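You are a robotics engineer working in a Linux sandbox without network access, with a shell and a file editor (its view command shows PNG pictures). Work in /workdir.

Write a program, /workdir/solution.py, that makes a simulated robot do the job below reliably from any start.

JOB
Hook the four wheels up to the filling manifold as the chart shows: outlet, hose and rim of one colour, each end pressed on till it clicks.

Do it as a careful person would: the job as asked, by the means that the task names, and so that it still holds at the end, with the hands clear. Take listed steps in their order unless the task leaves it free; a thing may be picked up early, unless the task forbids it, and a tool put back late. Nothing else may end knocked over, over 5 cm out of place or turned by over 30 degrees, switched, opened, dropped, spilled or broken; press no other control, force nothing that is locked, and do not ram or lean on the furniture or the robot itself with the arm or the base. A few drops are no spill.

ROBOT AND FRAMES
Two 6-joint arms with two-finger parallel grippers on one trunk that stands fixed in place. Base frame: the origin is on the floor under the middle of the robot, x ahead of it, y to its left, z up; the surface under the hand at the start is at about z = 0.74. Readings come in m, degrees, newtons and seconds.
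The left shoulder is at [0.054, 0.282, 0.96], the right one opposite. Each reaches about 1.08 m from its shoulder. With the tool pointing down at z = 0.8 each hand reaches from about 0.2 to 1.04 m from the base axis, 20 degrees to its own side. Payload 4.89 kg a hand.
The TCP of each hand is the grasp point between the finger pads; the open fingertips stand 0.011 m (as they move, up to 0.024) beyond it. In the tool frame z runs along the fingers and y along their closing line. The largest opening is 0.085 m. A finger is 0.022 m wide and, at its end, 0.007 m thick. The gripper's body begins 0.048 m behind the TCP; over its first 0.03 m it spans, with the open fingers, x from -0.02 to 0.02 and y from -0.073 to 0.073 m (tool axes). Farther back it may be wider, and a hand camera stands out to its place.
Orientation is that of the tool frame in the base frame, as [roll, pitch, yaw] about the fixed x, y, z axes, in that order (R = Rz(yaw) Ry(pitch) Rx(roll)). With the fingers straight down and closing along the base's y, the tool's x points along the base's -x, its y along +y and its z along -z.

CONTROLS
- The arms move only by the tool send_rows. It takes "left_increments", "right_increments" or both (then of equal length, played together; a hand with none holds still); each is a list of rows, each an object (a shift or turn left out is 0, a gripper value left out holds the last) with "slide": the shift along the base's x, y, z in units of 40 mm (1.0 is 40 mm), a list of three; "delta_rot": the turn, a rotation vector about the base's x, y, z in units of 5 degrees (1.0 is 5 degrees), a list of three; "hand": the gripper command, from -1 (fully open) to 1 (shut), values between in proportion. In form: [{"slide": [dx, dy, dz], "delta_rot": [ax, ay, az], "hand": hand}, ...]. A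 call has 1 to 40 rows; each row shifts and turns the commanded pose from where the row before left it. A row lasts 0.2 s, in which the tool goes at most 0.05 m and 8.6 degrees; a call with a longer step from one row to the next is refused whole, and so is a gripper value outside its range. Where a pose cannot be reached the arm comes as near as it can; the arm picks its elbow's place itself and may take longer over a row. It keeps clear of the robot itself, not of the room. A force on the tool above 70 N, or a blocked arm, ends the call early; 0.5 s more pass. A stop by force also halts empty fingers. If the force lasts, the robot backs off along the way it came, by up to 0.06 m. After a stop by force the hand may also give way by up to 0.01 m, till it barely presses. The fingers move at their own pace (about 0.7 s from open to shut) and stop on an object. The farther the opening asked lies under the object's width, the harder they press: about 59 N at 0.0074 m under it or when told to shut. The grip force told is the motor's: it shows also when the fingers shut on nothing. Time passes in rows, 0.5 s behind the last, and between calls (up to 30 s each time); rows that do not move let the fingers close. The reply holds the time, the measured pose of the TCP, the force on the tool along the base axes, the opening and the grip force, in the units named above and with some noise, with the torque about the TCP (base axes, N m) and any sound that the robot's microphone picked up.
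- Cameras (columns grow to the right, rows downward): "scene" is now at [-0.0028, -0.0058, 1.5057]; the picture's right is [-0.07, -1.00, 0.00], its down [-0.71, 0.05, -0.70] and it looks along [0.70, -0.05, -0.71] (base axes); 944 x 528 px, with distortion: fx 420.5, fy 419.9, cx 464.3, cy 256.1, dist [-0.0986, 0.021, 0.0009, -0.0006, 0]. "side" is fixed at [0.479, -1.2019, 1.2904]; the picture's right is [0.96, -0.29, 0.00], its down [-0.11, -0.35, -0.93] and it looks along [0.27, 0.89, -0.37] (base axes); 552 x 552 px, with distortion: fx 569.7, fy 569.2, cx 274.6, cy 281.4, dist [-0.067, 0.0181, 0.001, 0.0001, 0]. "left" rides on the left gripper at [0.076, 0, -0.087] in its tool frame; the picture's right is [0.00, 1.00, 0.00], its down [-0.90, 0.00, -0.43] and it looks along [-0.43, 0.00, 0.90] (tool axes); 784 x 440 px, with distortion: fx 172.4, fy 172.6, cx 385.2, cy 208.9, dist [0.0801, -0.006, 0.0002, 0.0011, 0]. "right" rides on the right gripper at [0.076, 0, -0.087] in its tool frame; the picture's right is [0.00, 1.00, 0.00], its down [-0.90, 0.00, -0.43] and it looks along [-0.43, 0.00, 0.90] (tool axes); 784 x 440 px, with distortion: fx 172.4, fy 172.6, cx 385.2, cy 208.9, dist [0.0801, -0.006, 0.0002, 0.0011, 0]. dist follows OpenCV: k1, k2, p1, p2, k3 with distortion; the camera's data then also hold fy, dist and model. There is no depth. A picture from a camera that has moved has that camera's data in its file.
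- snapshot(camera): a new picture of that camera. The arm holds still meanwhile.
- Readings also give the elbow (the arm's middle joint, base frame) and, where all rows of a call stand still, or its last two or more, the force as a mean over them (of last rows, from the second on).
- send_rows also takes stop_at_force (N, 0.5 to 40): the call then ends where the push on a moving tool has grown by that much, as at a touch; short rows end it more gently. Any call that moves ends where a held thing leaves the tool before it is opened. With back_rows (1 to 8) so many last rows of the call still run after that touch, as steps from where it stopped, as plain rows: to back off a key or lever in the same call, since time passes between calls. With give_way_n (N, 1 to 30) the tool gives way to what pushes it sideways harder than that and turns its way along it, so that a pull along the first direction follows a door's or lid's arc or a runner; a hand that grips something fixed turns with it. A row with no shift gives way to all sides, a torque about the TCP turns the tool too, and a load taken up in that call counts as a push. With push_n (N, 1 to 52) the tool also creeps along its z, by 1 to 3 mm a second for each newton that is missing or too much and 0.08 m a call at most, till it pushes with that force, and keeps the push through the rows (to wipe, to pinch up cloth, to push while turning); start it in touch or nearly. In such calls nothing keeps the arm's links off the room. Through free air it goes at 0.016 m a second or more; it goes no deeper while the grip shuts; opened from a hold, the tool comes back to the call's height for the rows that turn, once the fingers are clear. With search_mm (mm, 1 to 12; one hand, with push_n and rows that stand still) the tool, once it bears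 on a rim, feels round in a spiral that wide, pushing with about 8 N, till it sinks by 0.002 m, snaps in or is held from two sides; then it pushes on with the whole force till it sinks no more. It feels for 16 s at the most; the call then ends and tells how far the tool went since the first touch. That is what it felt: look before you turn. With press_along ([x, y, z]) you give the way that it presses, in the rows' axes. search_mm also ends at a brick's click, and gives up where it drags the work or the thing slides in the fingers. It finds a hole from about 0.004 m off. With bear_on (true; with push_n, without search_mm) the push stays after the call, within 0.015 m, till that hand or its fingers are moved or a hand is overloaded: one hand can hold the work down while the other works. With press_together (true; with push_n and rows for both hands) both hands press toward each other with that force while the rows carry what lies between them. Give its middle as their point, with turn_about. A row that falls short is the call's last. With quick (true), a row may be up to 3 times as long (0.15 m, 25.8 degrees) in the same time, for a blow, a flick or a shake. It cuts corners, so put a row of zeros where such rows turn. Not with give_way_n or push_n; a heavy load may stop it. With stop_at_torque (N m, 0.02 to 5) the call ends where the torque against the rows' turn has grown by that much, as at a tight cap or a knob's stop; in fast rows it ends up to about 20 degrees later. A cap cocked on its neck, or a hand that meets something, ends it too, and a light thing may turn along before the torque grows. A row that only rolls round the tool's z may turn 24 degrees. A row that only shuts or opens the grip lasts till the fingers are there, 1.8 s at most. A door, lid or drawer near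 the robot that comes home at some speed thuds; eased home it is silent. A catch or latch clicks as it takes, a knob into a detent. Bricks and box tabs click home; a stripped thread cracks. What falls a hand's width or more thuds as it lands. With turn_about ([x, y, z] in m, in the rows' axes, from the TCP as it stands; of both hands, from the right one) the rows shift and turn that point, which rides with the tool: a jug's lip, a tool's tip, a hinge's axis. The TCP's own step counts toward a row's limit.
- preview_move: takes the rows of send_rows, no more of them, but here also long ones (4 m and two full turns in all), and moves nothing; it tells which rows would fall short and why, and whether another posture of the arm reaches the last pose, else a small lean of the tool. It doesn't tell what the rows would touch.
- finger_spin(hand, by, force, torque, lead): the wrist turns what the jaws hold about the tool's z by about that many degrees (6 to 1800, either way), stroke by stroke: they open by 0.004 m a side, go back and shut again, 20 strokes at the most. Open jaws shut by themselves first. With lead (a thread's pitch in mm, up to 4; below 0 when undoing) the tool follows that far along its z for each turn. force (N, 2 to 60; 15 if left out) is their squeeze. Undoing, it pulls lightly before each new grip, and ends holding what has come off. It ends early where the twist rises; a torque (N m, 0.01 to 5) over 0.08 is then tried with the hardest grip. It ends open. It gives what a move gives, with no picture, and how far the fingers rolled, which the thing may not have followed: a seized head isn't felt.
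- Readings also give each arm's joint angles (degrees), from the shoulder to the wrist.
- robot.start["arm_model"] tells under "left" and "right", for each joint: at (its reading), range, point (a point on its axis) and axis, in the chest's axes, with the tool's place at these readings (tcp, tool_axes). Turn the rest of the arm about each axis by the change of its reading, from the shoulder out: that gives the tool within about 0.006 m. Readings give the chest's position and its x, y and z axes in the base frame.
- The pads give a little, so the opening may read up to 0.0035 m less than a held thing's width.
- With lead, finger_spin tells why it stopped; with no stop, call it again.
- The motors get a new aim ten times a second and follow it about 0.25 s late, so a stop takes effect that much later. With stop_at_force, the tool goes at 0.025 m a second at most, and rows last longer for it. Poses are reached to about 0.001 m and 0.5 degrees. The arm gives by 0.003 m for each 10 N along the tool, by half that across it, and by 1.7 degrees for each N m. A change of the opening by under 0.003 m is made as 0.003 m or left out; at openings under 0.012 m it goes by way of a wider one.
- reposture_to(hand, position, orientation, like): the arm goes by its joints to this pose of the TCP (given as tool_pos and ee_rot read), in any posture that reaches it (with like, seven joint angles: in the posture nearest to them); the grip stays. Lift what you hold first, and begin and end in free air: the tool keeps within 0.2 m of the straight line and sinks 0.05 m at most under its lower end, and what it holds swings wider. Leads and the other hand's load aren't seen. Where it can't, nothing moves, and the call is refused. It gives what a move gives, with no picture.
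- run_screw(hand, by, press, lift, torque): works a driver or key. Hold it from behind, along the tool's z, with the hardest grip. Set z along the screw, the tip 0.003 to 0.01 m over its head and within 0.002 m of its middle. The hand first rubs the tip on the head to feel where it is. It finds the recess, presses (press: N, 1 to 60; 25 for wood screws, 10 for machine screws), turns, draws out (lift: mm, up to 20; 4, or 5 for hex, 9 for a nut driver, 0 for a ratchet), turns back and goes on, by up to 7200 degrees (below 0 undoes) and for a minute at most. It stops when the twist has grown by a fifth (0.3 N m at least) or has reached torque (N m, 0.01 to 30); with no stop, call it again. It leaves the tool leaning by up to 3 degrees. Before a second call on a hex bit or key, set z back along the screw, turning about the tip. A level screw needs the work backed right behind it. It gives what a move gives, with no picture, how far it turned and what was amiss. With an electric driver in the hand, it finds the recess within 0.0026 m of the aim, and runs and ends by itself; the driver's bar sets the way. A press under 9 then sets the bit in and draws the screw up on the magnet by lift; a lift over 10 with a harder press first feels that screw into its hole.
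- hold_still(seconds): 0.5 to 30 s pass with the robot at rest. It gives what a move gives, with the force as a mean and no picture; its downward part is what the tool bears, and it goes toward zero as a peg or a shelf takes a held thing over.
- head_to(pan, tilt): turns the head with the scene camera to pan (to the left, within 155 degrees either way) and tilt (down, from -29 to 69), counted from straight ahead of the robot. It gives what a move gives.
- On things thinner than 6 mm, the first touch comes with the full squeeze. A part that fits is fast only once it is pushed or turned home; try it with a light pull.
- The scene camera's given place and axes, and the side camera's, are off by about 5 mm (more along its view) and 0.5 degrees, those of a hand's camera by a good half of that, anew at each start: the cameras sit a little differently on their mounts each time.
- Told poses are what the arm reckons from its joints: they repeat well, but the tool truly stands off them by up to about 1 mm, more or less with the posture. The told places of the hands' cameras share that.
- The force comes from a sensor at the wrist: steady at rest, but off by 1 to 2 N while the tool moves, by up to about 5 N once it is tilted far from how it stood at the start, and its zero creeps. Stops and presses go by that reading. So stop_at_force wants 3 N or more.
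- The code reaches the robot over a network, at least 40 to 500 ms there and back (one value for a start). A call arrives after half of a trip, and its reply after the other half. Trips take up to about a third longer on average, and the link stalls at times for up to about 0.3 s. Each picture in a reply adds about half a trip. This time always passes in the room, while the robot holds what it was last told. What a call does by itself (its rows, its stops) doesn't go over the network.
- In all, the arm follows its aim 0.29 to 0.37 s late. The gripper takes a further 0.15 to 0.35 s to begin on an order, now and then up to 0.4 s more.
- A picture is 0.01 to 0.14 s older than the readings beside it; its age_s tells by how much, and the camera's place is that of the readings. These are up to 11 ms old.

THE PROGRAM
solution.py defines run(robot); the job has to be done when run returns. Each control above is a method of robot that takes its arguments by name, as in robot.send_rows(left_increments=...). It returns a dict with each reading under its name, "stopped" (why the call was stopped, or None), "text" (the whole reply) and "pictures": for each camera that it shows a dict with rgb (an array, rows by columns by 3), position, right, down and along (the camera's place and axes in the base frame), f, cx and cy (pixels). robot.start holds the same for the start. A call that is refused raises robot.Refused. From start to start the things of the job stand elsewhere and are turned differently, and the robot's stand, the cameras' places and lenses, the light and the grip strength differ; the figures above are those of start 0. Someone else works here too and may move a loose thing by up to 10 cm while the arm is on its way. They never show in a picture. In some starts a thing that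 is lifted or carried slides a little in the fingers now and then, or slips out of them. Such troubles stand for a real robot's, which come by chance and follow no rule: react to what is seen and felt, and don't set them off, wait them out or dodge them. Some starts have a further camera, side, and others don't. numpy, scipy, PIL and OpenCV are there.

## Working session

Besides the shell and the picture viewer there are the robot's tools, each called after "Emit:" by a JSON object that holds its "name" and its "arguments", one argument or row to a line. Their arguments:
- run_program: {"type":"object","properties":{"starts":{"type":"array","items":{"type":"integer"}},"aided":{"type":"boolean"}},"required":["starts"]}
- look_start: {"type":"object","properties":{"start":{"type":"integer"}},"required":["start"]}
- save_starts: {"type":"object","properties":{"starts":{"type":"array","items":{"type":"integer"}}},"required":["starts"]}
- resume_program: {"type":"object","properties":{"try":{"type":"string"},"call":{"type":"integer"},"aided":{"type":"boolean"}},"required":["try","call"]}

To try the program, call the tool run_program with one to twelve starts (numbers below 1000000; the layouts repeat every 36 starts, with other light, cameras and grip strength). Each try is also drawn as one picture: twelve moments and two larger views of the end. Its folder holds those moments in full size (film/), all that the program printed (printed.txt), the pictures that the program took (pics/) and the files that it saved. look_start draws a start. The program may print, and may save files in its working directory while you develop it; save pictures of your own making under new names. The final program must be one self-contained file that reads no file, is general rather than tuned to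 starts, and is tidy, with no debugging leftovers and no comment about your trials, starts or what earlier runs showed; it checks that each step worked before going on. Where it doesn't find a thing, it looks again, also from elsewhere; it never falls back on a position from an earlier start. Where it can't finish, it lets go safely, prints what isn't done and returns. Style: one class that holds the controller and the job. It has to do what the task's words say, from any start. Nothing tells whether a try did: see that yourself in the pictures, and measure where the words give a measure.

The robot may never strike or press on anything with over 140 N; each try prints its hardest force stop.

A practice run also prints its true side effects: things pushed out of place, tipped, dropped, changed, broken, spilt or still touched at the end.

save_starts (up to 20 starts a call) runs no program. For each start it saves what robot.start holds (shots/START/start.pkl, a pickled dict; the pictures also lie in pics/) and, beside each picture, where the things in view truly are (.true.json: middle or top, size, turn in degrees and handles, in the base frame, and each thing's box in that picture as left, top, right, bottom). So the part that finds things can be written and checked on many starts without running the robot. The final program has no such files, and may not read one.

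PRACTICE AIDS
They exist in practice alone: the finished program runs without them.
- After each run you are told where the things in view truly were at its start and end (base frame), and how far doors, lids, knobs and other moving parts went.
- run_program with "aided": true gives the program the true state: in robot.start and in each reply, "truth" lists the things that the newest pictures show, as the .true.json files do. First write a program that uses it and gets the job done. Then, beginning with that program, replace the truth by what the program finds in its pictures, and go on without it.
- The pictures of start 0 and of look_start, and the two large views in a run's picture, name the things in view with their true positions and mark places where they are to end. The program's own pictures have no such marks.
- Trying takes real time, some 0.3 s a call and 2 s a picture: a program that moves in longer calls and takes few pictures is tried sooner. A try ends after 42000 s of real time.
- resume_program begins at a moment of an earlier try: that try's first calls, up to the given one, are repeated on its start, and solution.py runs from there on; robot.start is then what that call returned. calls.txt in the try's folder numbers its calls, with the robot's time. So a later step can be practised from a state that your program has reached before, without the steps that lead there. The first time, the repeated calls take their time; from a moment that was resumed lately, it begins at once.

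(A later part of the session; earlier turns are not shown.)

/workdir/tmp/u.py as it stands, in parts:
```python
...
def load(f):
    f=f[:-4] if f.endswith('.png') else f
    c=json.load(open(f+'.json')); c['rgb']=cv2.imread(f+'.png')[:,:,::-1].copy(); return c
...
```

```bash
cd /workdir && cat tmp/press.py; python3 tmp/press.py runs/020_start* 2>&1 | cut -c1-230
```

```text
import re,sys
for f in sys.argv[1:]:
    L=open(f+'/log.txt').read().split('\n'); step=''
    for i,l in enumerate(L):
        if l.startswith('STEP'): step=' '.join(l.split()[2:5])
        if l.startswith(' > press_on'):
            out=[]; j=i+1; p0=None
            while not L[j].startswith('PRESS') and j<len(L)-1:
                m=re.search(r'\[([-\d.]+), ([-\d.]+), ([-\d.]+)\] F \[([-\d.]+), ([-\d.]+), ([-\d.]+)\]',L[j]); 
                if m and j>i+1:
                    v=list(map(float,m.groups())); p0=p0 or v
                    out.append('%s%.1f:%.0f%s'%('S' if 'search_mm' in L[j] else '',(v[2]-p0[2])*1000,v[5]-p0[5],'!' if 'snap' in L[j] else '')); last=v
                j+=1
            print(f[-8:],step,L[j][6:],'xy %.1f %.1f |'%((last[0]-p0[0])*1000,(last[1]-p0[1])*1000) if p0 else '',' '.join(out))
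_start38 right yellow plug True  xy 1.9 1.3 | 0.0:0 0.0:0 -6.5:1 -6.9:4 -8.8:6 -12.2:6 -13.2:10 -13.8:14 -15.0:19 -18.1:19 -19.6:22! -19.7:28 -19.5:-1 -19.4:-0
_start38 left yellow chuck True  xy -0.5 1.2 | 0.0:0 0.2:0 -5.6:0 S-9.4:0 -8.7:1 -8.7:6 -8.8:11 -9.1:16 -12.2:16! -13.6:19 -13.7:25 -13.3:2 -13.2:0 -13.2:0
_start38 right blue chuck True  xy 0.2 -0.4 | 0.0:0 0.0:-0 -6.5:1 -6.6:7 -7.4:10 -8.5:14 -9.7:18 -13.2:16! -13.7:21 -13.7:28 -13.4:-0 -13.4:-0 -13.5:-0
_start38 left blue plug True  xy 0.9 2.5 | 0.0:0 0.1:0 -7.8:-3 -7.8:2 -7.9:6 -8.9:10 -12.7:9 -12.9:15 -13.6:17 -13.7:22 -15.0:23 -15.1:28 -15.2:32 -19.0:32! -18.7:7 -18.6:2 -18.6:1
_start38 right green chuck True  xy -1.6 -0.3 | 0.0:0 -0.1:0 -6.9:1 -7.0:8 -7.4:13 -8.3:18 -10.7:18 -13.0:20! -13.0:25 -12.9:-2 -12.9:0
_start38 left green plug False  xy -5.2 -2.1 | 0.0:0 0.2:0 -4.2:1 S-18.3:2 -18.3:-0 26.2:-1
_start38 left green plug False  xy -6.7 -5.2 | 0.0:0 0.2:-0 -2.7:2 S-16.4:2 -16.4:1 25.1:-1
_start38 left green plug False  xy -1.4 0.6 | 0.0:0 0.1:0 -16.7:0 24.5:-1
_start38 left green plug True {('green', 'plug'): -10} xy -7.9 1.9 | 0.0:0 0.1:-0 -13.2:0 -14.9:2 -16.5:4 -16.7:9 -16.8:14 -17.0:19 -17.1:24 -17.2:28 -17.3:33 -17.2:38 -17.3:41 -17.6:45 -31.8:29 -31.3:4 -31.3:1
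_start38 left green plug True  xy 0.3 2.3 | 0.0:0 0.1:0 -10.0:-4 -8.0:5 -10.5:5 -12.6:6 -14.6:9 -15.4:13 -16.0:16 -19.2:16! -20.6:20 -20.6:24 -20.4:5 -20.1:3 -20.0:-3
_start38 left red plug True  xy 2.3 1.1 | 0.0:0 0.1:-0 -5.5:2 -5.6:6 -8.1:7 -8.6:11 -12.8:10 -13.0:16 -13.8:20 -13.9:24 -15.7:26 -15.8:31 -15.9:36 -16.1:41 -19.9:40! -19.2:4 -19.1:2 -19.0:0
_start38 left red chuck True {('red', 'chuck'): -90} xy -8.5 2.3 | 0.0:0 0.0:-0 -4.2:1 S-9.4:-3 -8.6:-2 -8.7:5 -8.9:12 -9.6:17 -10.2:23 -11.5:28 -11.7:35 -11.8:43 -18.2:30 -12.2:-5 -13.4:-1 -14.6:-1 -15.1:-2
_start39 right green chuck True  xy 0.3 1.1 | 0.0:0 0.0:-0 -6.5:2 -6.6:7 -7.2:12 -8.2:16 -9.9:17 -12.7:17! -12.8:23 -12.8:29 -12.6:2 -12.5:-2
_start39 left green plug True  xy 0.2 -1.3 | 0.0:0 0.0:0 -11.0:1 -11.0:6 -11.4:11 -12.2:14 -13.1:16 -16.4:16! -17.4:19 -17.4:24 -17.6:28 -17.4:6 -17.3:2 -17.2:1
_start39 left blue plug True  xy 0.1 -2.2 | 0.0:0 0.1:-0 -10.7:-1 -10.7:5 -13.3:6 -13.8:11 -15.1:16 -17.3:17 -19.8:18! -19.8:24 -19.8:30 -19.9:-2 -19.9:1 -19.9:0
_start39 right blue chuck True  xy 0.2 -1.5 | 0.0:0 -0.1:-0 -6.2:1 -6.2:5 -6.4:10 -7.3:14 -8.0:17 -8.1:22 -9.7:24 -9.8:29 -10.0:34 -10.1:37 -14.5:35! -14.3:8 -14.2:0
_start39 left yellow chuck True  xy -0.5 -1.0 | 0.0:0 -0.1:0 -6.1:0 -6.2:6 -6.4:11 -7.7:14 -8.4:17 -9.5:21 -9.6:24 -9.8:29 -13.7:28! -13.5:4 -13.4:-1 -13.4:0
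_start39 left yellow plug True  xy -0.2 -1.0 | 0.0:0 0.2:0 -7.5:-1 -7.5:4 -7.6:8 -8.7:12 -12.5:11 -12.6:15 -13.2:19 -13.4:23 -13.7:28 -17.9:26! -18.5:2 -18.4:0 -18.4:0
_start39 left red chuck True  xy -0.1 -1.6 | 0.0:0 0.1:-0 -6.0:0 -6.1:6 -6.7:11 -7.6:13 -7.9:20 -8.3:23 -9.5:27 -9.6:33 -9.8:37 -15.1:35! -14.7:2 -14.7:-0 -14.7:0
_start39 left red plug True  xy 0.8 -1.7 | 0.0:0 0.0:0 -12.3:-4 -12.3:0 -12.4:6 -13.2:9 -13.9:13 -14.9:17 -18.4:17! -19.6:21 -19.6:25 -19.4:5 -19.3:1 -19.2:-2
_start42 left red plug True  xy 0.7 -6.3 | 0.0:0 -0.1:0 -4.3:1 S-12.5:1 -12.4:-3 -12.5:4 -12.9:8 -13.7:14 -14.4:17 -15.0:22 -19.4:20! -19.5:24 -19.2:3 -19.1:-0
_start42 left red chuck True {('red', 'chuck'): -90} xy -0.6 -2.5 | 0.0:0 0.1:0 -9.8:2 -12.5:3 -13.1:7 -13.4:15 -13.5:19 -13.9:25 -14.2:32 -25.3:15 -23.3:-1
_start42 left yellow chuck True {('red', 'chuck'): 10} xy -8.1 4.8 | 0.0:0 -0.1:-0 -4.4:1 S-9.7:9 -9.0:10 -9.1:14 -9.2:19 -9.4:24 -10.8:26 -10.9:30 -11.6:34 -15.6:34! -15.2:5 -15.0:-0 -15.0:-1
_start42 right yellow plug False {('red', 'chuck'): 10} xy 0.0 0.0 | 0.0:0
_start42 right yellow plug False {('red', 'chuck'): 10} xy 0.0 0.0 | 0.0:0
_start42 right yellow plug False {('red', 'chuck'): 10} xy 0.0 0.0 | 0.0:0
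_start42 right yellow plug False {('red', 'chuck'): 10} xy 0.0 0.0 | 0.0:0
_start42 left yellow plug False {('red', 'chuck'): 10} xy 4.4 -3.3 | 0.0:0 0.2:0 -2.8:1 S-8.8:1 -8.2:0 -8.2:5 -8.4:10 -9.1:14 -9.2:19 -9.1:3 -9.0:-0 -7.3:3
_start42 left yellow plug True {('red', 'chuck'): 10, ('yellow', 'plug'): 30} xy 0.3 -6.2 | 0.0:0 0.1:-0 -4.0:2 S-9.5:2 -8.7:1 -8.8:6 -8.9:11 -12.7:10 -12.8:14 -13.7:18 -13.9:22 -15.0:26 -15.1:31 -15.8:36 -17.5:36 -23.9:32 -23.5:1
_start42 right blue chuck False {('red', 'chuck'): 10} xy 0.0 0.0 | 0.0:0
_start42 right blue chuck False {('red', 'chuck'): 10} xy 0.0 0.0 | 0.0:0
_start42 right blue chuck False {('red', 'chuck'): 10} xy 0.0 0.0 | 0.0:0
_start42 right blue chuck False {('red', 'chuck'): 10} xy 0.0 0.0 | 0.0:0
_start48 right red plug False  xy -5.6 2.9 | 0.0:0 0.0:-0 -4.2:1 S-18.2:1 -18.0:0 26.3:-1
_start48 right red plug False  xy -7.6 6.0 | 0.0:0 -0.1:0 -3.8:1 S-17.7:1 -17.6:1 25.6:-0
_start48 right red plug False  xy -0.5 -0.5 | 0.0:0 0.1:0 -15.4:4 -15.4:1 -14.8:0 25.9:-1
_start48 right red plug True {('red', 'plug'): -50} xy -4.4 2.7 | 0.0:0 0.0:-0 -5.2:0 -5.8:5 -6.7:7 -13.4:3 -15.5:4 -15.7:7 -15.8:12 -15.8:17 -15.9:23 -15.8:28 -15.8:33 -15.9:38 -15.9:42 -16.9:46 -26.5:34 -25.5:3 -25.5:2 -25.1:0
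_start48 left yellow plug True {('red', 'plug'): -50} xy -0.5 1.4 | 0.0:0 0.1:-0 -7.7:1 -7.7:5 -7.9:12 -11.8:8 -12.3:12 -12.9:19 -13.0:23 -14.2:26 -14.2:32 -14.4:37 -19.1:35! -18.5:0 -18.4:2 -18.4:1
_start48 left yellow chuck True {('red', 'plug'): -50} xy -3.7 0.7 | 0.0:0 0.1:-0 -6.0:1 S-7.9:2 -7.6:2 -7.6:7 -7.7:12 -7.9:17 -8.8:20 -8.9:25 -12.7:22! -13.2:0 -13.2:0 -13.2:-3
_start48 right blue plug True {('red', 'plug'): -50} xy -1.0 -0.4 | 0.0:0 0.0:-0 -7.0:-1 -7.0:4 -7.5:9 -11.9:8 -12.0:12 -12.7:17 -13.9:23 -14.0:28 -14.1:32 -18.7:30! -18.1:-3 -18.1:1 -18.1:-1 -18.1:0
_start48 right blue chuck True {('red', 'plug'): -50} xy -1.5 0.5 | 0.0:0 0.0:-0 -7.5:1 -7.5:6 -7.6:11 -8.7:16 -8.9:20 -9.8:23 -10.0:28 -13.8:26! -14.7:-1 -14.6:-0
_start48 right green chuck True {('red', 'plug'): -50} xy -6.8 2.5 | 0.0:0 0.1:-0 -4.8:2 S-7.0:-1 -7.5:-2 -7.6:5 -7.7:11 -7.7:16 -9.2:20 -9.3:27 -13.2:24! -12.4:-6 -12.8:2
_start48 left green plug True {('red', 'plug'): -50} xy 0.1 0.2 | 0.0:0 -0.2:-0 -11.2:-3 -11.2:1 -11.7:5 -13.4:8 -14.2:12 -15.2:16 -15.9:21 -19.8:18! -19.9:23 -20.0:28 -19.7:5 -19.6:3 -19.4:-2
_start48 right red chuck True {('red', 'plug'): -50} xy -0.9 0.6 | 0.0:0 0.2:0 -5.4:1 -5.5:6 -5.7:10 -6.0:14 -7.1:17 -7.5:21 -8.1:23 -8.9:26 -9.1:32 -13.9:30! -13.4:6 -13.3:3 -13.3:1
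_start48 left red plug True  xy 0.1 1.1 | 0.0:0 0.1:0 -8.9:0 -9.0:4 -11.8:6 -12.9:9 -13.7:14 -14.6:18 -15.1:21 -19.2:19! -19.2:24 -19.4:29 -19.0:4 -18.8:1
_start51 right blue plug True  xy -0.1 0.2 | 0.0:0 -0.1:0 -8.1:1 -8.1:6 -8.3:11 -12.4:9 -12.8:15 -13.2:18 -14.0:24 -14.1:28 -15.4:31 -15.5:37 -19.3:34! -19.2:4 -19.2:-0 -19.1:0
_start51 right blue chuck True  xy -0.4 1.6 | 0.0:0 0.1:-1 -4.4:1 S-7.2:1 -7.2:1 -7.3:6 -7.4:11 -8.1:15 -8.8:20 -12.8:18! -12.9:23 -13.0:27 -12.7:3 -12.6:0 -12.6:0
_start51 right green chuck True  xy -2.1 0.0 | 0.0:0 0.0:-0 -4.9:-0 -5.0:7 -6.0:12 -6.2:16 -7.7:21 -8.8:26 -12.7:24! -11.3:-6 -12.1:-1 -12.1:2
_start51 right green plug True  xy -0.6 0.3 | 0.0:0 0.2:0 -7.7:-0 -7.8:4 -7.9:9 -11.7:9 -12.0:15 -12.6:18 -13.6:22 -13.8:26 -14.3:31 -18.5:29! -18.2:2 -18.2:0 -18.1:0
_start51 left yellow chuck True  xy -1.0 4.1 | 0.0:0 0.1:0 -4.7:1 S-8.5:1 -7.9:3 -7.9:5 -8.0:12 -8.4:16 -9.4:20 -10.3:25 -14.0:22! -14.1:28 -13.8:4 -13.7:-1
_start51 right yellow plug True  xy 2.1 -0.2 | 0.0:0 0.2:0 -5.5:1 -5.6:6 -6.7:8 -7.1:11 -11.2:9 -11.4:14 -12.2:17 -12.4:23 -13.5:26 -13.5:30 -13.7:35 -18.2:34! -18.0:5 -18.0:2 -17.9:0
_start51 left red chuck True  xy 0.0 0.3 | 0.0:0 0.0:-0 -6.8:0 -7.3:6 -7.8:10 -9.0:14 -9.8:19 -12.8:19! -14.0:21 -14.1:27 -13.8:-2 -13.8:1
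_start51 right red plug True  xy -0.7 0.0 | 0.0:0 0.1:0 -7.0:0 -7.0:5 -7.1:10 -10.9:8 -11.3:13 -11.4:16 -11.9:20 -13.1:23 -13.3:29 -17.6:28! -17.4:4 -17.3:0 -17.2:0
_start60 left red plug True  xy 0.5 1.2 | 0.0:0 0.0:0 -11.2:-3 -11.2:0 -11.4:6 -13.1:9 -14.1:13 -15.0:17 -18.0:16 -19.6:20! -19.6:25 -19.4:2 -19.4:-0 -19.4:3
_start60 left red chuck True  xy -2.9 0.6 | 0.0:0 0.0:0 -6.4:1 -7.0:7 -7.5:12 -9.0:18 -11.3:17 -13.8:19! -13.8:27 -12.7:-6 -13.7:-1 -13.7:2
_start60 left yellow plug True  xy 0.6 1.6 | 0.0:0 0.0:0 -10.2:-4 -10.2:1 -10.2:5 -11.8:7 -12.4:11 -13.1:15 -14.3:19 -18.4:18! -18.4:24 -18.1:0 -18.1:1
_start60 left yellow chuck True  xy -10.8 2.4 | 0.0:0 0.0:0 -4.9:1 S-7.2:8 -6.7:8 -6.8:13 -7.8:17 -8.3:21 -12.7:21! -12.8:25 -12.5:2 -12.5:0 -12.5:0
_start60 right blue chuck True  xy -1.6 0.5 | 0.0:0 0.1:-0 -6.8:-3 -6.9:3 -7.1:7 -7.6:11 -8.9:15 -9.6:18 -13.7:17! -13.8:20 -13.8:26 -13.6:4 -13.5:2 -13.5:0 -13.6:1
_start60 left blue plug True  xy 2.0 0.8 | 0.0:0 0.1:-0 -8.5:-1 -8.5:3 -8.6:8 -11.9:8 -12.8:12 -13.0:16 -13.7:20 -15.1:22 -16.2:26 -18.6:26! -18.4:5 -18.4:3 -18.3:0
_start60 right green chuck True  xy -4.7 -2.2 | 0.0:0 0.0:-0 -4.6:1 S-7.7:1 -7.3:0 -7.4:6 -7.5:13 -7.9:18 -10.6:18 -12.3:22! -12.4:28 -12.2:-3 -12.2:-0
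_start60 left green plug True  xy 0.0 0.7 | 0.0:0 0.1:0 -7.7:1 -7.8:6 -8.5:10 -12.1:8 -12.7:14 -13.2:17 -13.6:20 -14.9:24 -15.1:28 -19.0:27! -18.6:5 -18.4:1
_start62 right green chuck True  xy -15.1 1.7 | 0.0:0 0.0:-0 -6.0:2 S-7.5:8 -7.5:8 -7.6:13 -7.8:20 -9.0:24 -9.2:32 -13.6:30! -12.0:-4 -13.3:0 -13.3:0
_start62 right green plug True  xy -1.3 -1.5 | 0.0:0 0.0:-0 -7.1:-0 -7.0:1 -7.1:7 -10.2:7 -11.2:11 -11.8:15 -12.9:19 -16.9:18! -17.0:24 -17.2:30 -16.6:0 -16.6:0 -16.6:0
_start62 right blue chuck True  xy -2.7 2.0 | 0.0:0 -0.1:-0 -3.2:1 S-7.0:2 -6.5:1 -6.5:6 -6.6:12 -6.7:16 -7.0:22 -8.3:23 -8.5:29 -12.8:27! -12.5:1 -12.5:-0
_start62 right blue plug True {('blue', 'plug'): -30} xy -0.9 0.0 | 0.0:0 0.1:0 -5.3:-0 -5.4:5 -6.7:10 -9.8:9 -10.3:14 -11.3:19 -11.4:24 -11.5:29 -11.6:35 -11.8:41 -12.2:44 -15.1:44 -15.4:48 -15.3:4 -15.2:0
_start62 left yellow plug True  xy -0.4 0.7 | 0.0:0 0.1:0 -7.0:1 -7.1:6 -7.2:12 -11.2:8 -11.7:14 -11.9:18 -12.7:22 -12.8:28 -17.0:26! -17.7:-2 -17.7:-0 -17.7:1
_start62 left yellow chuck True  xy -3.4 3.2 | 0.0:0 0.0:-1 -3.3:1 S-9.0:-3 -8.4:-4 -8.4:2 -8.5:7 -8.7:12 -8.9:17 -9.3:20 -13.4:19! -13.4:24 -13.3:4 -13.2:2
_start62 left red plug True  xy -0.6 0.3 | 0.0:0 0.1:0 -8.0:0 -8.0:4 -8.2:9 -11.8:9 -12.7:15 -13.3:19 -14.2:23 -18.3:21! -18.3:26 -18.1:1 -18.1:2 -18.2:0
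_start62 left red chuck True  xy -1.6 1.4 | 0.0:0 -0.7:0 -7.0:0 -7.1:7 -7.3:13 -7.5:17 -8.9:22 -9.6:26 -9.7:31 -14.1:28! -13.7:-2 -13.7:0 -13.8:4
_start66 right green chuck True  xy -0.7 -0.6 | 0.0:0 0.0:-0 -7.0:1 -7.0:7 -7.4:14 -8.1:17 -9.2:22 -12.2:22 -13.6:25! -13.4:-2 -13.5:1
_start66 left green plug True  xy -1.7 0.5 | 0.0:0 0.2:-0 -10.5:-5 -10.2:-0 -10.4:4 -12.1:5 -12.9:9 -13.5:13 -14.5:17 -17.7:17! -18.5:22 -18.6:27 -18.4:3 -18.4:0
_start66 right blue chuck True {('blue', 'chuck'): 90} xy -1.1 -1.7 | 0.0:0 0.1:0 -5.9:2 -6.0:7 -6.3:11 -6.6:15 -8.0:18 -8.1:24 -9.8:26 -9.9:31 -10.0:36 -10.6:40 -12.6:41 -18.5:35 -18.3:3 -18.3:2 -18.4:1 -18.4:0
_start66 right blue plug True  xy 0.4 -1.9 | 0.0:0 0.1:0 -7.9:2 -7.9:7 -9.4:10 -9.9:13 -14.1:11 -14.3:16 -14.8:21 -15.3:24 -16.2:28 -16.3:33 -20.1:32! -19.9:5 -20.0:0 -19.9:1
_start66 left yellow chuck True  xy -3.5 5.4 | 0.0:0 0.0:-0 -5.4:0 S-8.4:10 -8.3:10 -8.3:13 -8.3:18 -8.4:24 -8.6:28 -13.0:26! -12.9:-0 -12.9:-0 -12.9:0
_start66 left yellow plug True  xy -0.1 -0.7 | 0.0:0 0.1:0 -11.9:1 -12.0:6 -12.5:11 -13.3:14 -13.9:17 -17.7:17! -17.7:21 -17.7:26 -17.6:4 -17.6:1
_start66 left red chuck True  xy -1.1 0.1 | 0.0:0 0.1:-0 -5.3:-0 S-8.5:-0 -7.8:0 -7.9:7 -8.0:14 -8.7:18 -12.7:16! -12.7:22 -12.8:28 -12.6:-0 -12.6:-0 -12.6:0
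_start66 left red plug True  xy -0.6 -0.9 | 0.0:0 0.0:0 -7.3:1 -7.3:6 -7.7:11 -11.3:8 -11.8:14 -12.1:16 -12.4:22 -13.3:26 -14.5:30 -14.7:34 -15.3:39 -22.0:31! -21.5:4 -21.4:1
```

```bash
cd /workdir && cat build.sh tmp/dev_tail.py tmp/dev_job.py; cat tmp/lg.sh; ls runs | tail -30
```

```text
#!/bin/sh
cd /workdir
if [ "$1" = final ]; then cat src/*.py > solution.py; else cat src/*.py tmp/dev_tail.py tmp/dev_job.py > solution.py; [ -n "$1" ] && echo "$1" >> solution.py; fi
python -c "exec(open('solution.py').read())"


import pickle as _pk, time as _tm
class _Proxy:
    def __init__(s, robot):
        s._r = robot; s.start = robot.start; s.Refused = robot.Refused
        s.truth = {}; s._f = open('calls.pkl', 'wb'); s._n = 0; s._save('start', {}, robot.start)
    def _save(s, name, kw, r):
        q = dict(r)
        if q.get('pictures'): q['pictures'] = {k: {a: b for a, b in p.items() if a != 'rgb'} for k, p in q['pictures'].items()}
        _pk.dump((name, kw, q), s._f); s._f.flush()
    def __getattr__(s, name):
        def call(**kw):
            s._n += 1
            try:
                r = getattr(s._r, name)(**kw)
            except s.Refused as e:
                LOG('   #%d REFUSED' % s._n, name, e); s._save(name, kw, {'refused': str(e)}); raise
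            s._save(name, kw, r)
            if 'truth' in r and name == 'snapshot': s.truth.update({t['name']: t for t in r['truth']})
            if name == 'snapshot': LOG('   #%d snap' % s._n, kw['camera'])
            else:
                known = ('time_s', 'left_', 'right_', 'chest', 'head', 'left joints', 'right joints', 'stopped')
                extra = [l[:110] for l in r['text'].split('\n') if l and not l.startswith(known)]
                for h in ('left', 'right'):
                    if h + '_increments' in kw:
                        LOG('   #%d' % s._n, h[0], 't%.0f' % r['time_s'], len(kw[h + '_increments']), {k: v for k, v in kw.items() if 'incr' not in k} or '', r[h + '_tool_pos'], 'F', r[h + '_force'], 'w', r[h + '_gripper_width'], (r['stopped'] or '')[:60], extra or '')
            return r
        return call
_logf = None
def LOG(*a):
    if _logf: print(*a, file=_logf, flush=True)
_run = run
def run(robot):
    global _logf
    np.set_printoptions(precision=4, suppress=True, linewidth=200)
    _logf = open('log.txt', 'w'); t0 = _tm.time()
    try:
        _run(_Proxy(robot))
    finally:
        LOG('real', _tm.time() - t0, 'cpu', _tm.process_time())


def _brief(p):
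    if not p: return None
    if not hasattr(p,'grasp'): return '%s %s %s RESEAT cost %.1f az %.0f'%(p.hand,p.fit.colour,p.fit.kind,p.cost,p.seating.azimuth)
    s='%s %s %s cost %.1f | grasp c%.1f slant %d open %.3f az %.0f at %s'%(p.hand,p.fit.colour,p.fit.kind,p.cost,p.grasp.cost,p.grasp.slant,getattr(p.grasp,'opening',0),facing(p.grasp.pose),p.fit.middle.round(2))
    if p.seating: return s+' | seat az %.0f c%.1f | hang %s land %s'%(p.seating.azimuth,p.seating.cost,len(p.lift)>1,p.landing[:2].round(2))
    return s+' beyond %.2f | hang %s to %s az %.0f'%(p.fit.beyond,len(p.lift)>1,p.goal[0].round(2),facing(p.goal))
def _fit(f): return f and '%s %s m%.2f'%(f.middle.round(4),f.axis.round(2),getattr(f,'misfit',0))
def _truth(job,colour,kind):
    t=getattr(job.robot,'truth',{}).get(colour+(' hose plug' if kind=='plug' else ' valve chuck'))
    return t and (t['centre'],t['tilt'])
def _centre(f,kind): return f.middle+f.axis*(0.0065 if kind=='plug' else 0.001)
def _wrap(name,after):
    f=getattr(WheelHookUp,name)
    def g(self,*a,**k):
        if name not in('next_plan','find_hoses'): LOG(' >',name)
        r=f(self,*a,**k); after(self,r,*a); return r
    setattr(WheelHookUp,name,g)
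def _wrapf(name,after):
    f=globals()[name]
    def g(*a,**k):
        t=_tm.process_time(); r=f(*a,**k); after(r,_tm.process_time()-t,*a); return r
    globals()[name]=g
def _side(job):
    if FILM: job.robot.snapshot(camera='side' if 'side' in job.robot.start['pictures'] else 'scene')
def _surveyed(job,r):
    LOG('SURVEY',r,'on',' '.join(c[0]+k[0] for c,k in sorted(job.scene.on)),{' '.join(k) if isinstance(k,tuple) else k:v for k,v in job.setbacks.items() if v})
    for (c,k),f in job.scene.ends.items(): LOG('    end',c,k,_fit(f),'centre',_centre(f,k).round(3),_truth(job,c,k))
    job._n=getattr(job,'_n',0)+1; _pk.dump(job.scene,open('scene%02d.pkl'%job._n,'wb')); _side(job)
def _lined(job,r,plan,held):
    LOG('LINED',_fit(held),'->',_fit(r),'socket',job.scene.sockets[plan.fit.colour,plan.fit.kind])
    if r:
        p,R=job.pose(plan.hand); LOG('    centre',(p+R@_centre(r,plan.fit.kind)).round(4),_truth(job,plan.fit.colour,plan.fit.kind))
    _side(job)
FILM=False
_wrap('survey',_surveyed)
_wrapf('press_plan',lambda r,t,s,f,*a:LOG('    plan %.1fs'%t,f.colour,f.kind,_brief(r)))
_wrapf('shift_plan',lambda r,t,s,c,*a:LOG('    plan %.1fs'%t,c,'shift',_brief(r)))
_wrap('reseat',lambda j,r,*a:LOG('RESEATED',r))
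_wrap('find_hoses',lambda j,r,*a:r or LOG('INCOMPLETE',len(a[0]),[c+' '+k for c in PAINT for k in FITTING if (c,k) not in j.scene.on and (c,k) not in j.scene.ends]))
_wrap('next_plan',lambda j,r:LOG('STEP',j._n if hasattr(j,'_n') else 0,_brief(r)))
_wrap('take',lambda j,r,p:(LOG('TAKE',_fit(r),j.width(p.hand)),_side(j)))
_wrap('carry',lambda j,r,*a:(LOG('CARRY',r),_side(j)))
_wrap('line_up',_lined)
_wrap('press_on',lambda j,r,*a:(LOG('PRESS',r,j.stuck or ''),_side(j)))
_wrap('leave',lambda j,r,*a:_side(j))
_wrap('withdraw',lambda j,r,*a:None)
_wrap('retrace',lambda j,r,*a:LOG('RETRACED'))
_wrap('give_back',lambda j,r,*a:LOG('GAVE BACK'))
_wrap('lay_anew',lambda j,r,*a:LOG('LAID'))
_wrap('put_on',lambda j,r,*a:LOG('DONE' if r else 'FAILED'))
_wrapf('refit',lambda r,t,v,s,f:LOG('NEAR',_fit(r),r and (1000*(r.middle-f.middle)).round(1)))
#!/bin/sh
for r in "$@"; do echo "== $r"; grep -v '^   #' runs/$r/log.txt | grep -v '^    end\|^ >\|^    plan\|^NEAR [[]\|^TAKE [[]\|^CARRY True\|^LINED.*-> [[]\|^    centre\|^PRESS True *$\|^DONE' | cut -c1-210; done
013_start17
014_start0
015_start2
016_start0
017_start2
018_start0
018_start12
018_start15
018_start17
018_start3
018_start31
018_start5
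018_start6
019_start12
019_start17
019_start2
019_start24
019_start26
019_start30
019_start7
019_start9
020_start38
020_start39
020_start42
020_start48
020_start51
020_start60
020_start62
020_start66
022_start48
```

```bash
cd /workdir && grep -v '^   #' runs/020_start48/log.txt | head -40 | cut -c1-220; ls runs/020_start48; grep -n "red hose plug" -r runs/020_start48/*.txt | head -5 | cut -c1-400
```

```text
 > survey
SURVEY True on  {}
    end red plug [ 0.6587 -0.2088  0.7524] [-0.49  0.85 -0.21] m0.20 centre [ 0.656 -0.203  0.751] None
    end red chuck [ 0.8786 -0.2277  0.7966] [-0.41  0.91 -0.03] m0.34 centre [ 0.878 -0.227  0.797] None
    end green plug [0.6912 0.1979 0.7492] [ 0.09  1.   -0.  ] m0.17 centre [0.692 0.204 0.749] None
    end green chuck [ 0.648  -0.2826  0.7492] [-0.17 -0.99 -0.  ] m0.21 centre [ 0.648 -0.284  0.749] None
    end blue plug [0.7277 0.0148 0.7492] [ 0.05  1.   -0.  ] m0.18 centre [0.728 0.021 0.749] None
    end blue chuck [ 0.7169 -0.3281  0.7492] [-0.03 -1.   -0.  ] m0.30 centre [ 0.717 -0.329  0.749] None
    end yellow chuck [0.7334 0.1013 0.7492] [ 0.09 -1.   -0.  ] m0.19 centre [0.733 0.1   0.749] None
    end yellow plug [0.7068 0.4422 0.7492] [-0.07  1.   -0.  ] m0.19 centre [0.706 0.449 0.749] None
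    plan 0.2s red chuck None
    plan 2.7s red plug right red plug cost 7.4 | grasp c0.1 slant 45 open 0.036 az -58 at [ 0.66 -0.21  0.75] | seat az -50 c0.0 | hang True land [ 0.68 -0.29]
    plan 3.3s red shift right red hose cost 7.1 | grasp c0.1 slant 90 open 0.036 az -55 at [ 0.68 -0.25  0.76] beyond 0.06 | hang True to [ 0.68 -0.12  0.77] az -90
    plan 5.3s green shift left green hose cost 2.9 | grasp c0.7 slant 90 open 0.036 az -91 at [0.69 0.15 0.74] beyond 0.06 | hang False to [0.68 0.42 0.78] az -90
STEP 1 right red plug cost 7.4 | grasp c0.1 slant 45 open 0.036 az -58 at [ 0.66 -0.21  0.75] | seat az -50 c0.0 | hang True land [ 0.68 -0.29]
 > put_on
 > take
NEAR [ 0.6594 -0.208   0.7524] [-0.48  0.85 -0.21] m0.10 [ 0.7  0.8 -0.1]
TAKE [-0.006   0.      0.0174] [0.7  0.   0.71] m0.00 0.0194
 > carry
CARRY True
 > line_up
LINED [-0.006   0.      0.0174] [0.7  0.   0.71] m0.00 -> [-0.006   0.      0.0174] [0.7  0.   0.71] m0.00 socket [0.8    0.0746 0.808 ]
    centre [0.7999 0.0743 0.8894] None
 > press_on
PRESS False 
 > line_up
LINED [-0.006   0.      0.0174] [0.7  0.   0.71] m0.00 -> [-0.0067  0.      0.0167] [0.7  0.   0.71] m0.00 socket [0.8    0.0746 0.808 ]
    centre [0.7999 0.0738 0.8899] None
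 > press_on
PRESS False 
 > line_up
LINED [-0.0067  0.      0.0167] [0.7  0.   0.71] m0.00 -> [-0.0075  0.      0.0159] [0.7  0.   0.71] m0.00 socket [0.8    0.0746 0.808 ]
    centre [0.7997 0.0748 0.8897] None
 > press_on
PRESS False 
 > line_up
LINED [-0.0075  0.      0.0159] [0.7  0.   0.71] m0.00 -> [-0.0075  0.      0.0159] [0.7  0.   0.71] m0.00 socket [0.8    0.0746 0.808 ]
    centre [0.7999 0.0741 0.8885] None
 > press_on
calls.pkl
calls.txt
film
film.png
log.txt
pics
printed.txt
scene01.pkl
scene02.pkl
scene03.pkl
scene04.pkl
scene05.pkl
scene06.pkl
scene07.pkl
scene08.pkl
scene09.pkl
scene10.pkl
scene11.pkl
scene12.pkl
scene13.pkl
scene14.pkl
scene15.pkl
scene16.pkl
scene17.pkl
scene18.pkl
scene19.pkl
solution.py
```

```bash
cd /workdir && grep -n "STEP" runs/020_start38/log.txt | cut -c1-200; awk '/^STEP 6/{f=1} f{print} /^DONE|^FAILED/{if(f)exit}' runs/020_start38/log.txt | cut -c1-200 | head -70; sed -n 1,60p runs/020_start48/log.txt | grep -n '#' | cut -c1-200
```

```text
33:STEP 1 right yellow plug cost 4.3 | grasp c0.1 slant 45 open 0.036 az -85 at [0.69 0.37 0.75] | seat az 120 c0.0 | hang False land [0.71 0.13]
107:STEP 2 left yellow hose cost 4.5 | grasp c1.7 slant 65 open 0.036 az 15 at [0.77 0.08 0.79] beyond 0.09 | hang False to [ 0.73 -0.18  0.82] az 66
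155:STEP 3 left yellow chuck cost 1.0 | grasp c0.4 slant 45 open 0.036 az 48 at [ 0.7  -0.25  0.76] | seat az -90 c0.0 | hang False land [ 0.8  -0.03]
231:STEP 4 right blue chuck cost 7.2 | grasp c3.0 slant 55 open 0.027 az 93 at [ 0.74 -0.41  0.75] | seat az 100 c0.0 | hang True land [ 0.71 -0.02]
302:STEP 5 left blue plug cost 0.2 | grasp c0.0 slant 45 open 0.036 az -55 at [0.74 0.02 0.77] | seat az 0 c0.0 | hang False land [ 0.89 -0.15]
375:STEP 6 right green chuck cost 2.0 | grasp c0.1 slant 45 open 0.036 az 104 at [ 0.68 -0.31  0.75] | seat az 110 c0.0 | hang False land [0.65 0.03]
442:STEP 7 right red hose cost 2.9 | grasp c0.7 slant 90 open 0.036 az 61 at [ 0.65 -0.18  0.74] beyond 0.06 | hang False to [ 0.73 -0.54  0.78] az 90
487:STEP 8 left red hose cost 3.4 | grasp c1.3 slant 65 open 0.036 az -69 at [ 0.64 -0.15  0.76] beyond 0.06 | hang False to [0.7  0.42 0.77] az -90
531:STEP 9 left green plug cost 1.4 | grasp c0.6 slant 55 open 0.036 az -15 at [0.64 0.02 0.75] | seat az -10 c0.0 | hang False land [ 0.82 -0.32]
656:STEP 10 left green plug cost 1.9 | grasp c1.1 slant 65 open 0.036 az 8 at [ 0.74 -0.09  0.76] | seat az -10 c0.0 | hang False land [ 0.82 -0.32]
725:STEP 11 left red plug cost 6.8 | grasp c0.6 slant 55 open 0.036 az 114 at [0.68 0.22 0.75] | seat az 10 c0.0 | hang True land [0.76 0.4 ]
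796:STEP 12 left red chuck cost 1.0 | grasp c1.0 slant 65 open 0.036 az -66 at [0.82 0.38 0.75] | seat az -90 c0.0 | hang False land [0.8  0.02]
865:STEP 13 left red chuck RESEAT cost -0.2 az 0
STEP 6 right green chuck cost 2.0 | grasp c0.1 slant 45 open 0.036 az 104 at [ 0.68 -0.31  0.75] | seat az 110 c0.0 | hang False land [0.65 0.03]
 > put_on
 > take
   #215 r t665 21  [0.6769, -0.2995, 1.02] F [-1.0, -0.6, -0.8] w 0.036  
   #216 r t669 15  [0.6777, -0.3018, 0.8211] F [-0.8, -0.1, -0.6] w 0.036  
   #217 r t672 2 {'stop_at_force': 6} [0.6767, -0.3006, 0.788] F [-0.8, 0.0, -1.3] w 0.036  
   #218 snap right
NEAR [ 0.6806 -0.3087  0.7492] [ 0.25 -0.97  0.  ] m0.17 [ 1.5  0.8 -0. ]
   #219 r t675 7 {'stop_at_force': 7} [0.6787, -0.3, 0.766] F [-1.2, 0.5, -0.7] w 0.036  
   #220 r t676 1  [0.6787, -0.2999, 0.766] F [-1.0, 0.3, -0.7] w 0.018  
TAKE [-0.0054  0.      0.0183] [0.71 0.   0.7 ] m0.00 0.018
 > carry
   #221 r t682 13 {'stop_at_force': 7} [0.6798, -0.3143, 0.8828] F [-0.5, 0.0, -0.5] w 0.018  
   #222 r t685 9  [0.7332, -0.3282, 0.9191] F [-0.5, -0.1, 1.0] w 0.018  
CARRY True
 > line_up
   #223 r t687 7  [0.8002, -0.3402, 0.9044] F [-1.4, 0.4, 2.7] w 0.018  
   #224 snap right
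   #225 r t690 6  [0.8474, -0.323, 0.9043] F [-1.2, 0.1, 2.5] w 0.018  
   #226 snap right
LINED [-0.0054  0.      0.0183] [0.71 0.   0.7 ] m0.00 -> [-0.0055  0.      0.0183] [0.71 0.   0.7 ] m0.00 socket [ 0.8213 -0.3151  0.818 ]
    centre [ 0.8416 -0.3072  0.8944] None
 > press_on
   #227 r t692 4  [0.8272, -0.3312, 0.8794] F [-0.7, 0.4, 3.0] w 0.018  
   #228 r t694 2 {'stop_at_force': 5} [0.8276, -0.331, 0.8533] F [-0.8, 0.8, 3.0] w 0.018  
   #229 r t696 3  [0.8275, -0.331, 0.8532] F [-0.6, 0.8, 3.0] w 0.018  
   #230 r t698 7 {'stop_at_force': 8} [0.8269, -0.3313, 0.8464] F [-0.7, 0.3, 4.0] w 0.018 stopped in row 7 (right hand): the force on the tool changed 
   #231 r t700 4  [0.827, -0.3314, 0.8463] F [-2.0, 0.3, 10.8] w 0.018  
   #232 r t701 4  [0.8271, -0.3316, 0.8459] F [-2.7, 0.9, 15.6] w 0.018  
   #233 r t703 4  [0.827, -0.3316, 0.845] F [-1.2, 1.5, 20.5] w 0.018  
   #234 r t705 4  [0.8268, -0.3318, 0.8426] F [-1.1, 1.9, 20.6] w 0.018  
   #235 r t706 4  [0.8268, -0.3313, 0.8403] F [-1.7, 2.5, 22.9] w 0.018  ['heard: snap']
   #236 r t708 4  [0.8268, -0.3312, 0.8403] F [-2.9, 0.5, 28.0] w 0.018  
   #237 r t710 6  [0.8259, -0.3312, 0.8404] F [1.7, -1.8, 0.5] w 0.018  
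   #238 r t712 4  [0.826, -0.3313, 0.8404] F [-0.4, -0.1, 3.1] w 0.018  
PRESS True 
 > leave
   #239 r t713 1  [0.826, -0.3313, 0.8404] F [-0.5, 0.4, 3.4] w 0.0316  
   #240 r t719 6 {'stop_at_force': 8} [0.8493, -0.3975, 0.9202] F [-0.9, 0.7, 2.9] w 0.0316  
DONE
2:   #1 l t2 6  [0.5499, 0.2202, 1.02] F [0.7, -0.4, -1.6] w 0.0851  
3:   #1 r t2 6  [0.5505, -0.2204, 1.02] F [0.0, -0.1, 1.9] w 0.0851  
4:   #2 snap left
5:   #3 snap right
6:   #4 l t5 6  [0.6897, 0.1403, 1.0199] F [0.4, 0.0, -1.7] w 0.0851  
7:   #4 r t5 6  [0.6894, -0.1388, 1.0195] F [-0.3, 0.3, 0.5] w 0.0851  
8:   #5 snap left
9:   #6 snap right
10:   #7 l t10 7  [0.8192, 0.2201, 1.0199] F [1.0, -0.1, -0.3] w 0.0851  
11:   #7 r t10 7  [0.821, -0.2203, 1.0202] F [0.2, -0.1, -0.4] w 0.0851  
12:   #8 snap left
13:   #9 snap right
14:   #10 l t13 8  [0.7408, 0.4493, 1.0196] F [0.5, -0.4, -0.5] w 0.0851  
15:   #10 r t13 8  [0.7395, -0.4496, 1.0198] F [0.4, 0.2, 0.6] w 0.0851  
16:   #11 snap left
17:   #12 snap right
18:   #13 l t44 10  [0.5204, 0.66, 1.02] F [0.8, 0.0, -0.5] w 0.0851  
19:   #13 r t44 10  [0.5203, -0.6604, 1.0203] F [0.5, 0.6, 0.1] w 0.0851  
36:   #14 r t63 24  [0.6432, -0.2117, 1.02] F [1.3, 0.2, 0.1] w 0.0357  
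37:   #15 r t67 15  [0.6431, -0.2118, 0.8231] F [1.1, 0.7, 0.5] w 0.0357  
38:   #16 r t70 2 {'stop_at_force': 6} [0.6516, -0.2142, 0.7919] F [1.6, 1.0, 0.1] w 0.0357  
39:   #17 snap right
41:   #18 r t72 7 {'stop_at_force': 7} [0.6587, -0.2137, 0.7698] F [1.7, 0.8, 0.6] w 0.0357  
42:   #19 r t74 1  [0.6586, -0.2137, 0.7699] F [1.1, 0.4, 0.4] w 0.0194  
45:   #20 r t95 24 {'stop_at_force': 7} [0.7658, -0.2415, 1.2313] F [0.1, 0.2, -1.1] w 0.0194  
46:   #21 r t103 31  [0.7722, 0.0257, 1.0234] F [-0.4, -0.4, 0.2] w 0.0194  
49:   #22 r t106 13  [0.7893, 0.087, 0.904] F [-0.4, -0.6, 0.5] w 0.0194  
50:   #23 snap right
54:   #24 r t108 3  [0.7895, 0.0871, 0.8822] F [-0.4, -0.5, 0.4] w 0.0194  
55:   #25 r t110 2 {'stop_at_force': 5} [0.7893, 0.0877, 0.8553] F [-0.5, -0.5, 0.8] w 0.0194  
56:   #26 r t112 3  [0.7893, 0.0877, 0.8553] F [-0.7, -0.3, 0.6] w 0.0194  
57:   #27 r t114 10 {'stop_at_force': 8} [0.7892, 0.0878, 0.8511] F [-1.3, -0.6, 1.7] w 0.0194 stopped in row 6 (right hand): the force on the tool changed 
58:   #28 r t129 5 {'push_n': 10, 'search_mm': 5, 'press_along': [-0.0, -0.0, -1.0]} [0.7827, 0.0906, 0.8371] F [-1.1, -0.5, 1.7] w 0.0179 stopped in row 5 (right hand): it sank and bears again, or i 
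59:   #29 r t131 4  [0.783, 0.0904, 0.8373] F [-0.8, -0.8, 1.2] w 0.0179  
60:   #30 r t135 16 {'stop_at_force': 5} [0.7837, 0.0906, 0.8816] F [-0.4, -0.4, -0.5] w 0.0179  
```

Emit:
{"name": "save_starts", "arguments": {
  "starts": [48]
}}

```text
shots/48: start.pkl, pics/000_scene.true.json, pics/000_right.true.json, pics/000_left.true.json, pics/000_side.true.json
```

```bash
cd /workdir && sed -n 505,660p runs/020_start38/log.txt | grep -v "^    plan" | cut -c1-190 | head -75
```

```text
   #291 l t900 8 {'stop_at_force': 5} [0.7008, 0.4237, 1.0205] F [-0.7, 0.1, 0.5] w 0.0319  
   #292 l t904 20  [0.6798, 0.2211, 1.0207] F [0.3, 1.4, 0.2] w 0.0319  
 > survey
   #293 l t909 17  [0.5589, 0.2492, 1.019] F [0.2, 1.6, -0.1] w 0.0853  
   #293 r t909 17  [0.559, -0.2497, 1.0201] F [-1.0, -0.1, 0.7] w 0.0853  
   #294 snap left
   #295 snap right
   #296 l t912 6  [0.6928, 0.1375, 1.0204] F [0.2, 1.4, 0.3] w 0.0853  
   #296 r t912 6  [0.6926, -0.1376, 1.0196] F [-0.3, -0.2, 0.3] w 0.0853  
   #297 snap left
   #298 snap right
   #299 l t915 7  [0.8034, 0.2391, 1.0196] F [-0.2, 0.7, 0.3] w 0.0853  
   #299 r t915 7  [0.8023, -0.2391, 1.0203] F [-0.8, -0.3, 1.0] w 0.0853  
   #300 snap left
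   #301 snap right
   #302 l t918 8  [0.7331, 0.4637, 1.0203] F [-0.2, 0.4, 0.1] w 0.0853  
   #302 r t918 8  [0.7344, -0.4643, 1.0208] F [-0.1, 0.3, 0.2] w 0.0853  
   #303 snap left
   #304 snap right
   #305 l t932 10  [0.5194, 0.6602, 1.02] F [0.7, 0.2, -0.2] w 0.0853  
   #305 r t932 10  [0.5195, -0.6591, 1.0198] F [-0.1, -0.1, 0.6] w 0.0853  
SURVEY True on bc bp gc yc yp {'yellow hose': 1, 'red hose': 2}
    end red plug [0.7011 0.4681 0.7492] [0.03 1.   0.  ] m0.18 centre [0.701 0.475 0.749] None
    end red chuck [ 0.6908 -0.0151  0.7492] [-0.09 -1.   -0.  ] m0.25 centre [ 0.691 -0.016  0.749] None
    end green plug [0.6437 0.0193 0.7492] [-0.97  0.26  0.  ] m0.13 centre [0.637 0.021 0.749] None
STEP 9 left green plug cost 1.4 | grasp c0.6 slant 55 open 0.036 az -15 at [0.64 0.02 0.75] | seat az -10 c0.0 | hang False land [ 0.82 -0.32]
 > put_on
 > take
   #306 l t938 21  [0.6343, 0.0291, 1.0202] F [-0.2, -1.2, -0.8] w 0.0357  
   #307 l t942 15  [0.6493, 0.0182, 0.8214] F [-0.1, -1.1, 0.3] w 0.0357  
   #308 l t944 2 {'stop_at_force': 6} [0.6507, 0.0173, 0.7888] F [0.2, -1.5, 0.2] w 0.0357  
   #309 snap left
NEAR [0.6444 0.0207 0.7492] [-0.96  0.26 -0.  ] m0.10 [0.7 1.3 0. ]
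   #310 l t947 7 {'stop_at_force': 7} [0.6501, 0.0194, 0.7678] F [0.3, -1.8, 0.1] w 0.0357  
   #311 l t949 1  [0.6501, 0.0194, 0.7679] F [0.3, -1.6, 0.4] w 0.018  
TAKE [-0.0059  0.      0.0186] [0.82 0.   0.57] m0.00 0.018
 > carry
   #312 l t956 15 {'stop_at_force': 7} [0.6561, -0.0283, 0.9175] F [0.3, 2.1, -1.2] w 0.018  
   #313 l t964 10 {'stop_at_force': 9} [0.7808, -0.1227, 0.9113] F [0.1, 2.9, -1.4] w 0.018  
CARRY True
 > line_up
   #314 l t965 2  [0.7807, -0.1228, 0.9011] F [0.6, 2.9, -0.4] w 0.018  
   #315 snap left
LINED [-0.0059  0.      0.0186] [0.82 0.   0.57] m0.00 -> [-0.0059  0.      0.0187] [0.82 0.   0.57] m0.00 socket [ 0.7983 -0.1263  0.808 ]
    centre [ 0.7991 -0.126   0.8887] None
 > press_on
   #316 l t967 3  [0.7797, -0.1236, 0.8794] F [0.3, 2.6, -1.3] w 0.018  
   #317 l t969 2 {'stop_at_force': 5} [0.78, -0.1226, 0.8534] F [0.8, 2.6, -0.2] w 0.018  
   #318 l t971 3  [0.78, -0.1226, 0.8536] F [0.6, 2.5, -0.2] w 0.018  
   #319 l t973 10 {'stop_at_force': 8} [0.7798, -0.1225, 0.8492] F [0.4, 3.1, 0.5] w 0.018 stopped in row 7 (left hand): the force on the tool changed  
   #320 l t986 5 {'push_n': 10, 'search_mm': 5, 'press_along': [-0.0, -0.0, -1.0]} [0.7745, -0.1243, 0.8351] F [0.3, 2.8, 1.6] w 0.018 stopped in row 5 (left hand): it sank and bears again, 
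   #321 l t988 4  [0.7744, -0.1245, 0.8351] F [-0.1, 2.6, -0.4] w 0.018  
   #322 l t992 16 {'stop_at_force': 5} [0.7748, -0.1247, 0.8796] F [0.4, 3.0, -1.4] w 0.018  
PRESS False 
 > line_up
   #323 l t993 3  [0.7798, -0.1226, 0.9014] F [0.4, 3.0, -1.5] w 0.018  
   #324 snap left
LINED [-0.0059  0.      0.0187] [0.82 0.   0.57] m0.00 -> [-0.0074  0.      0.0176] [0.82 0.   0.57] m0.00 socket [ 0.7983 -0.1263  0.808 ]
    centre [ 0.7982 -0.1258  0.8909] None
 > press_on
   #325 l t995 4  [0.78, -0.1237, 0.8749] F [0.0, 3.2, -0.7] w 0.018  
   #326 l t998 2 {'stop_at_force': 5} [0.7802, -0.1228, 0.849] F [0.0, 3.1, -0.5] w 0.018  
   #327 l t999 3  [0.7802, -0.1228, 0.8492] F [0.0, 3.0, -0.6] w 0.018  
   #328 l t1001 10 {'stop_at_force': 8} [0.7801, -0.1229, 0.8463] F [0.1, 3.2, 1.2] w 0.018 stopped in row 6 (left hand): the force on the tool changed  
   #329 l t1012 5 {'push_n': 10, 'search_mm': 5, 'press_along': [-0.0, -0.0, -1.0]} [0.7731, -0.1278, 0.8326] F [0.0, 3.3, 1.3] w 0.018 stopped in row 5 (left hand): it sank and bears again,
   #330 l t1014 4  [0.7731, -0.1278, 0.8326] F [0.3, 3.7, 0.2] w 0.018  
   #331 l t1018 16 {'stop_at_force': 5} [0.7735, -0.128, 0.8741] F [-0.1, 3.8, -1.3] w 0.018  
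PRESS False 
 > line_up
   #332 l t1020 4  [0.779, -0.1226, 0.8994] F [-0.1, 2.8, -1.4] w 0.018  
   #333 snap left
LINED [-0.0074  0.      0.0176] [0.82 0.   0.57] m0.00 -> [-0.0077  0.      0.0174] [0.82 0.   0.57] m0.00 socket [ 0.7983 -0.1263  0.808 ]
    centre [ 0.7974 -0.1258  0.8892] None
 > press_on
   #334 l t1022 3  [0.7803, -0.1231, 0.8792] F [0.3, 2.4, -0.7] w 0.018  
```

```bash
cd /workdir && python3 -c "
import json,glob
seen=set()
for f in glob.glob('shots/48/pics/*.true.json'):
    d=json.load(open(f)); d=d if isinstance(d,list) else d.get('things',d)
    for t in d:
        if t['name'] not in seen and ('plug' in t['name'] or 'chuck' in t['name']): seen.add(t['name']); print({k:v for k,v in t.items() if k!='box'})
"; cat tmp/pic.py; python3 tmp/pic.py runs/020_start38 309 315; cp tmp/o.png tmp/o1.png;  python3 tmp/pic.py runs/020_start48 17 23
```

```text
{'name': 'red hose plug', 'centre': [0.656, -0.202, 0.755], 'size': [0.018, 0.018, 0.058], 'yaw': 24.0, 'tilt': 85, 'foot_top_z': [0.74, 0.771]}
{'name': 'red valve chuck', 'centre': [0.877, -0.226, 0.798], 'size': [0.018, 0.018, 0.043], 'yaw': -153.0, 'tilt': 91, 'foot_top_z': [0.786, 0.81]}
{'name': 'green hose plug', 'centre': [0.692, 0.205, 0.749], 'size': [0.018, 0.018, 0.058], 'yaw': 173.0, 'tilt': 90, 'foot_top_z': [0.74, 0.758]}
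{'name': 'green valve chuck', 'centre': [0.648, -0.284, 0.749], 'size': [0.018, 0.018, 0.043], 'yaw': 138.0, 'tilt': 90, 'foot_top_z': [0.74, 0.758]}
{'name': 'yellow hose plug', 'centre': [0.707, 0.45, 0.749], 'size': [0.018, 0.018, 0.058], 'yaw': -168.0, 'tilt': 90, 'foot_top_z': [0.74, 0.758]}
{'name': 'yellow valve chuck', 'centre': [0.734, 0.101, 0.749], 'size': [0.018, 0.018, 0.043], 'yaw': -172.0, 'tilt': 90, 'foot_top_z': [0.74, 0.758]}
{'name': 'blue hose plug', 'centre': [0.728, 0.022, 0.749], 'size': [0.018, 0.018, 0.058], 'yaw': -173.0, 'tilt': 90, 'foot_top_z': [0.74, 0.758]}
{'name': 'blue valve chuck', 'centre': [0.717, -0.329, 0.749], 'size': [0.018, 0.018, 0.043], 'yaw': -179.0, 'tilt': 90, 'foot_top_z': [0.74, 0.758]}
import sys; sys.path.insert(0,'tmp')
from dev import *
C=calls(sys.argv[1],images=False); ims=[]
for a in sys.argv[2:]:
    for cam,p in C[int(a)][2]['pictures'].items():
        im=cv2.resize(cv2.imread(p['file']),(784,440)); cv2.putText(im,a+' '+cam,(5,20),0,0.7,(0,0,255),2); ims.append(im)
if len(ims)%2: ims.append(0*ims[0])
cv2.imwrite('tmp/o.png',np.vstack([np.hstack(ims[i:i+2]) for i in range(0,len(ims),2)]))
```

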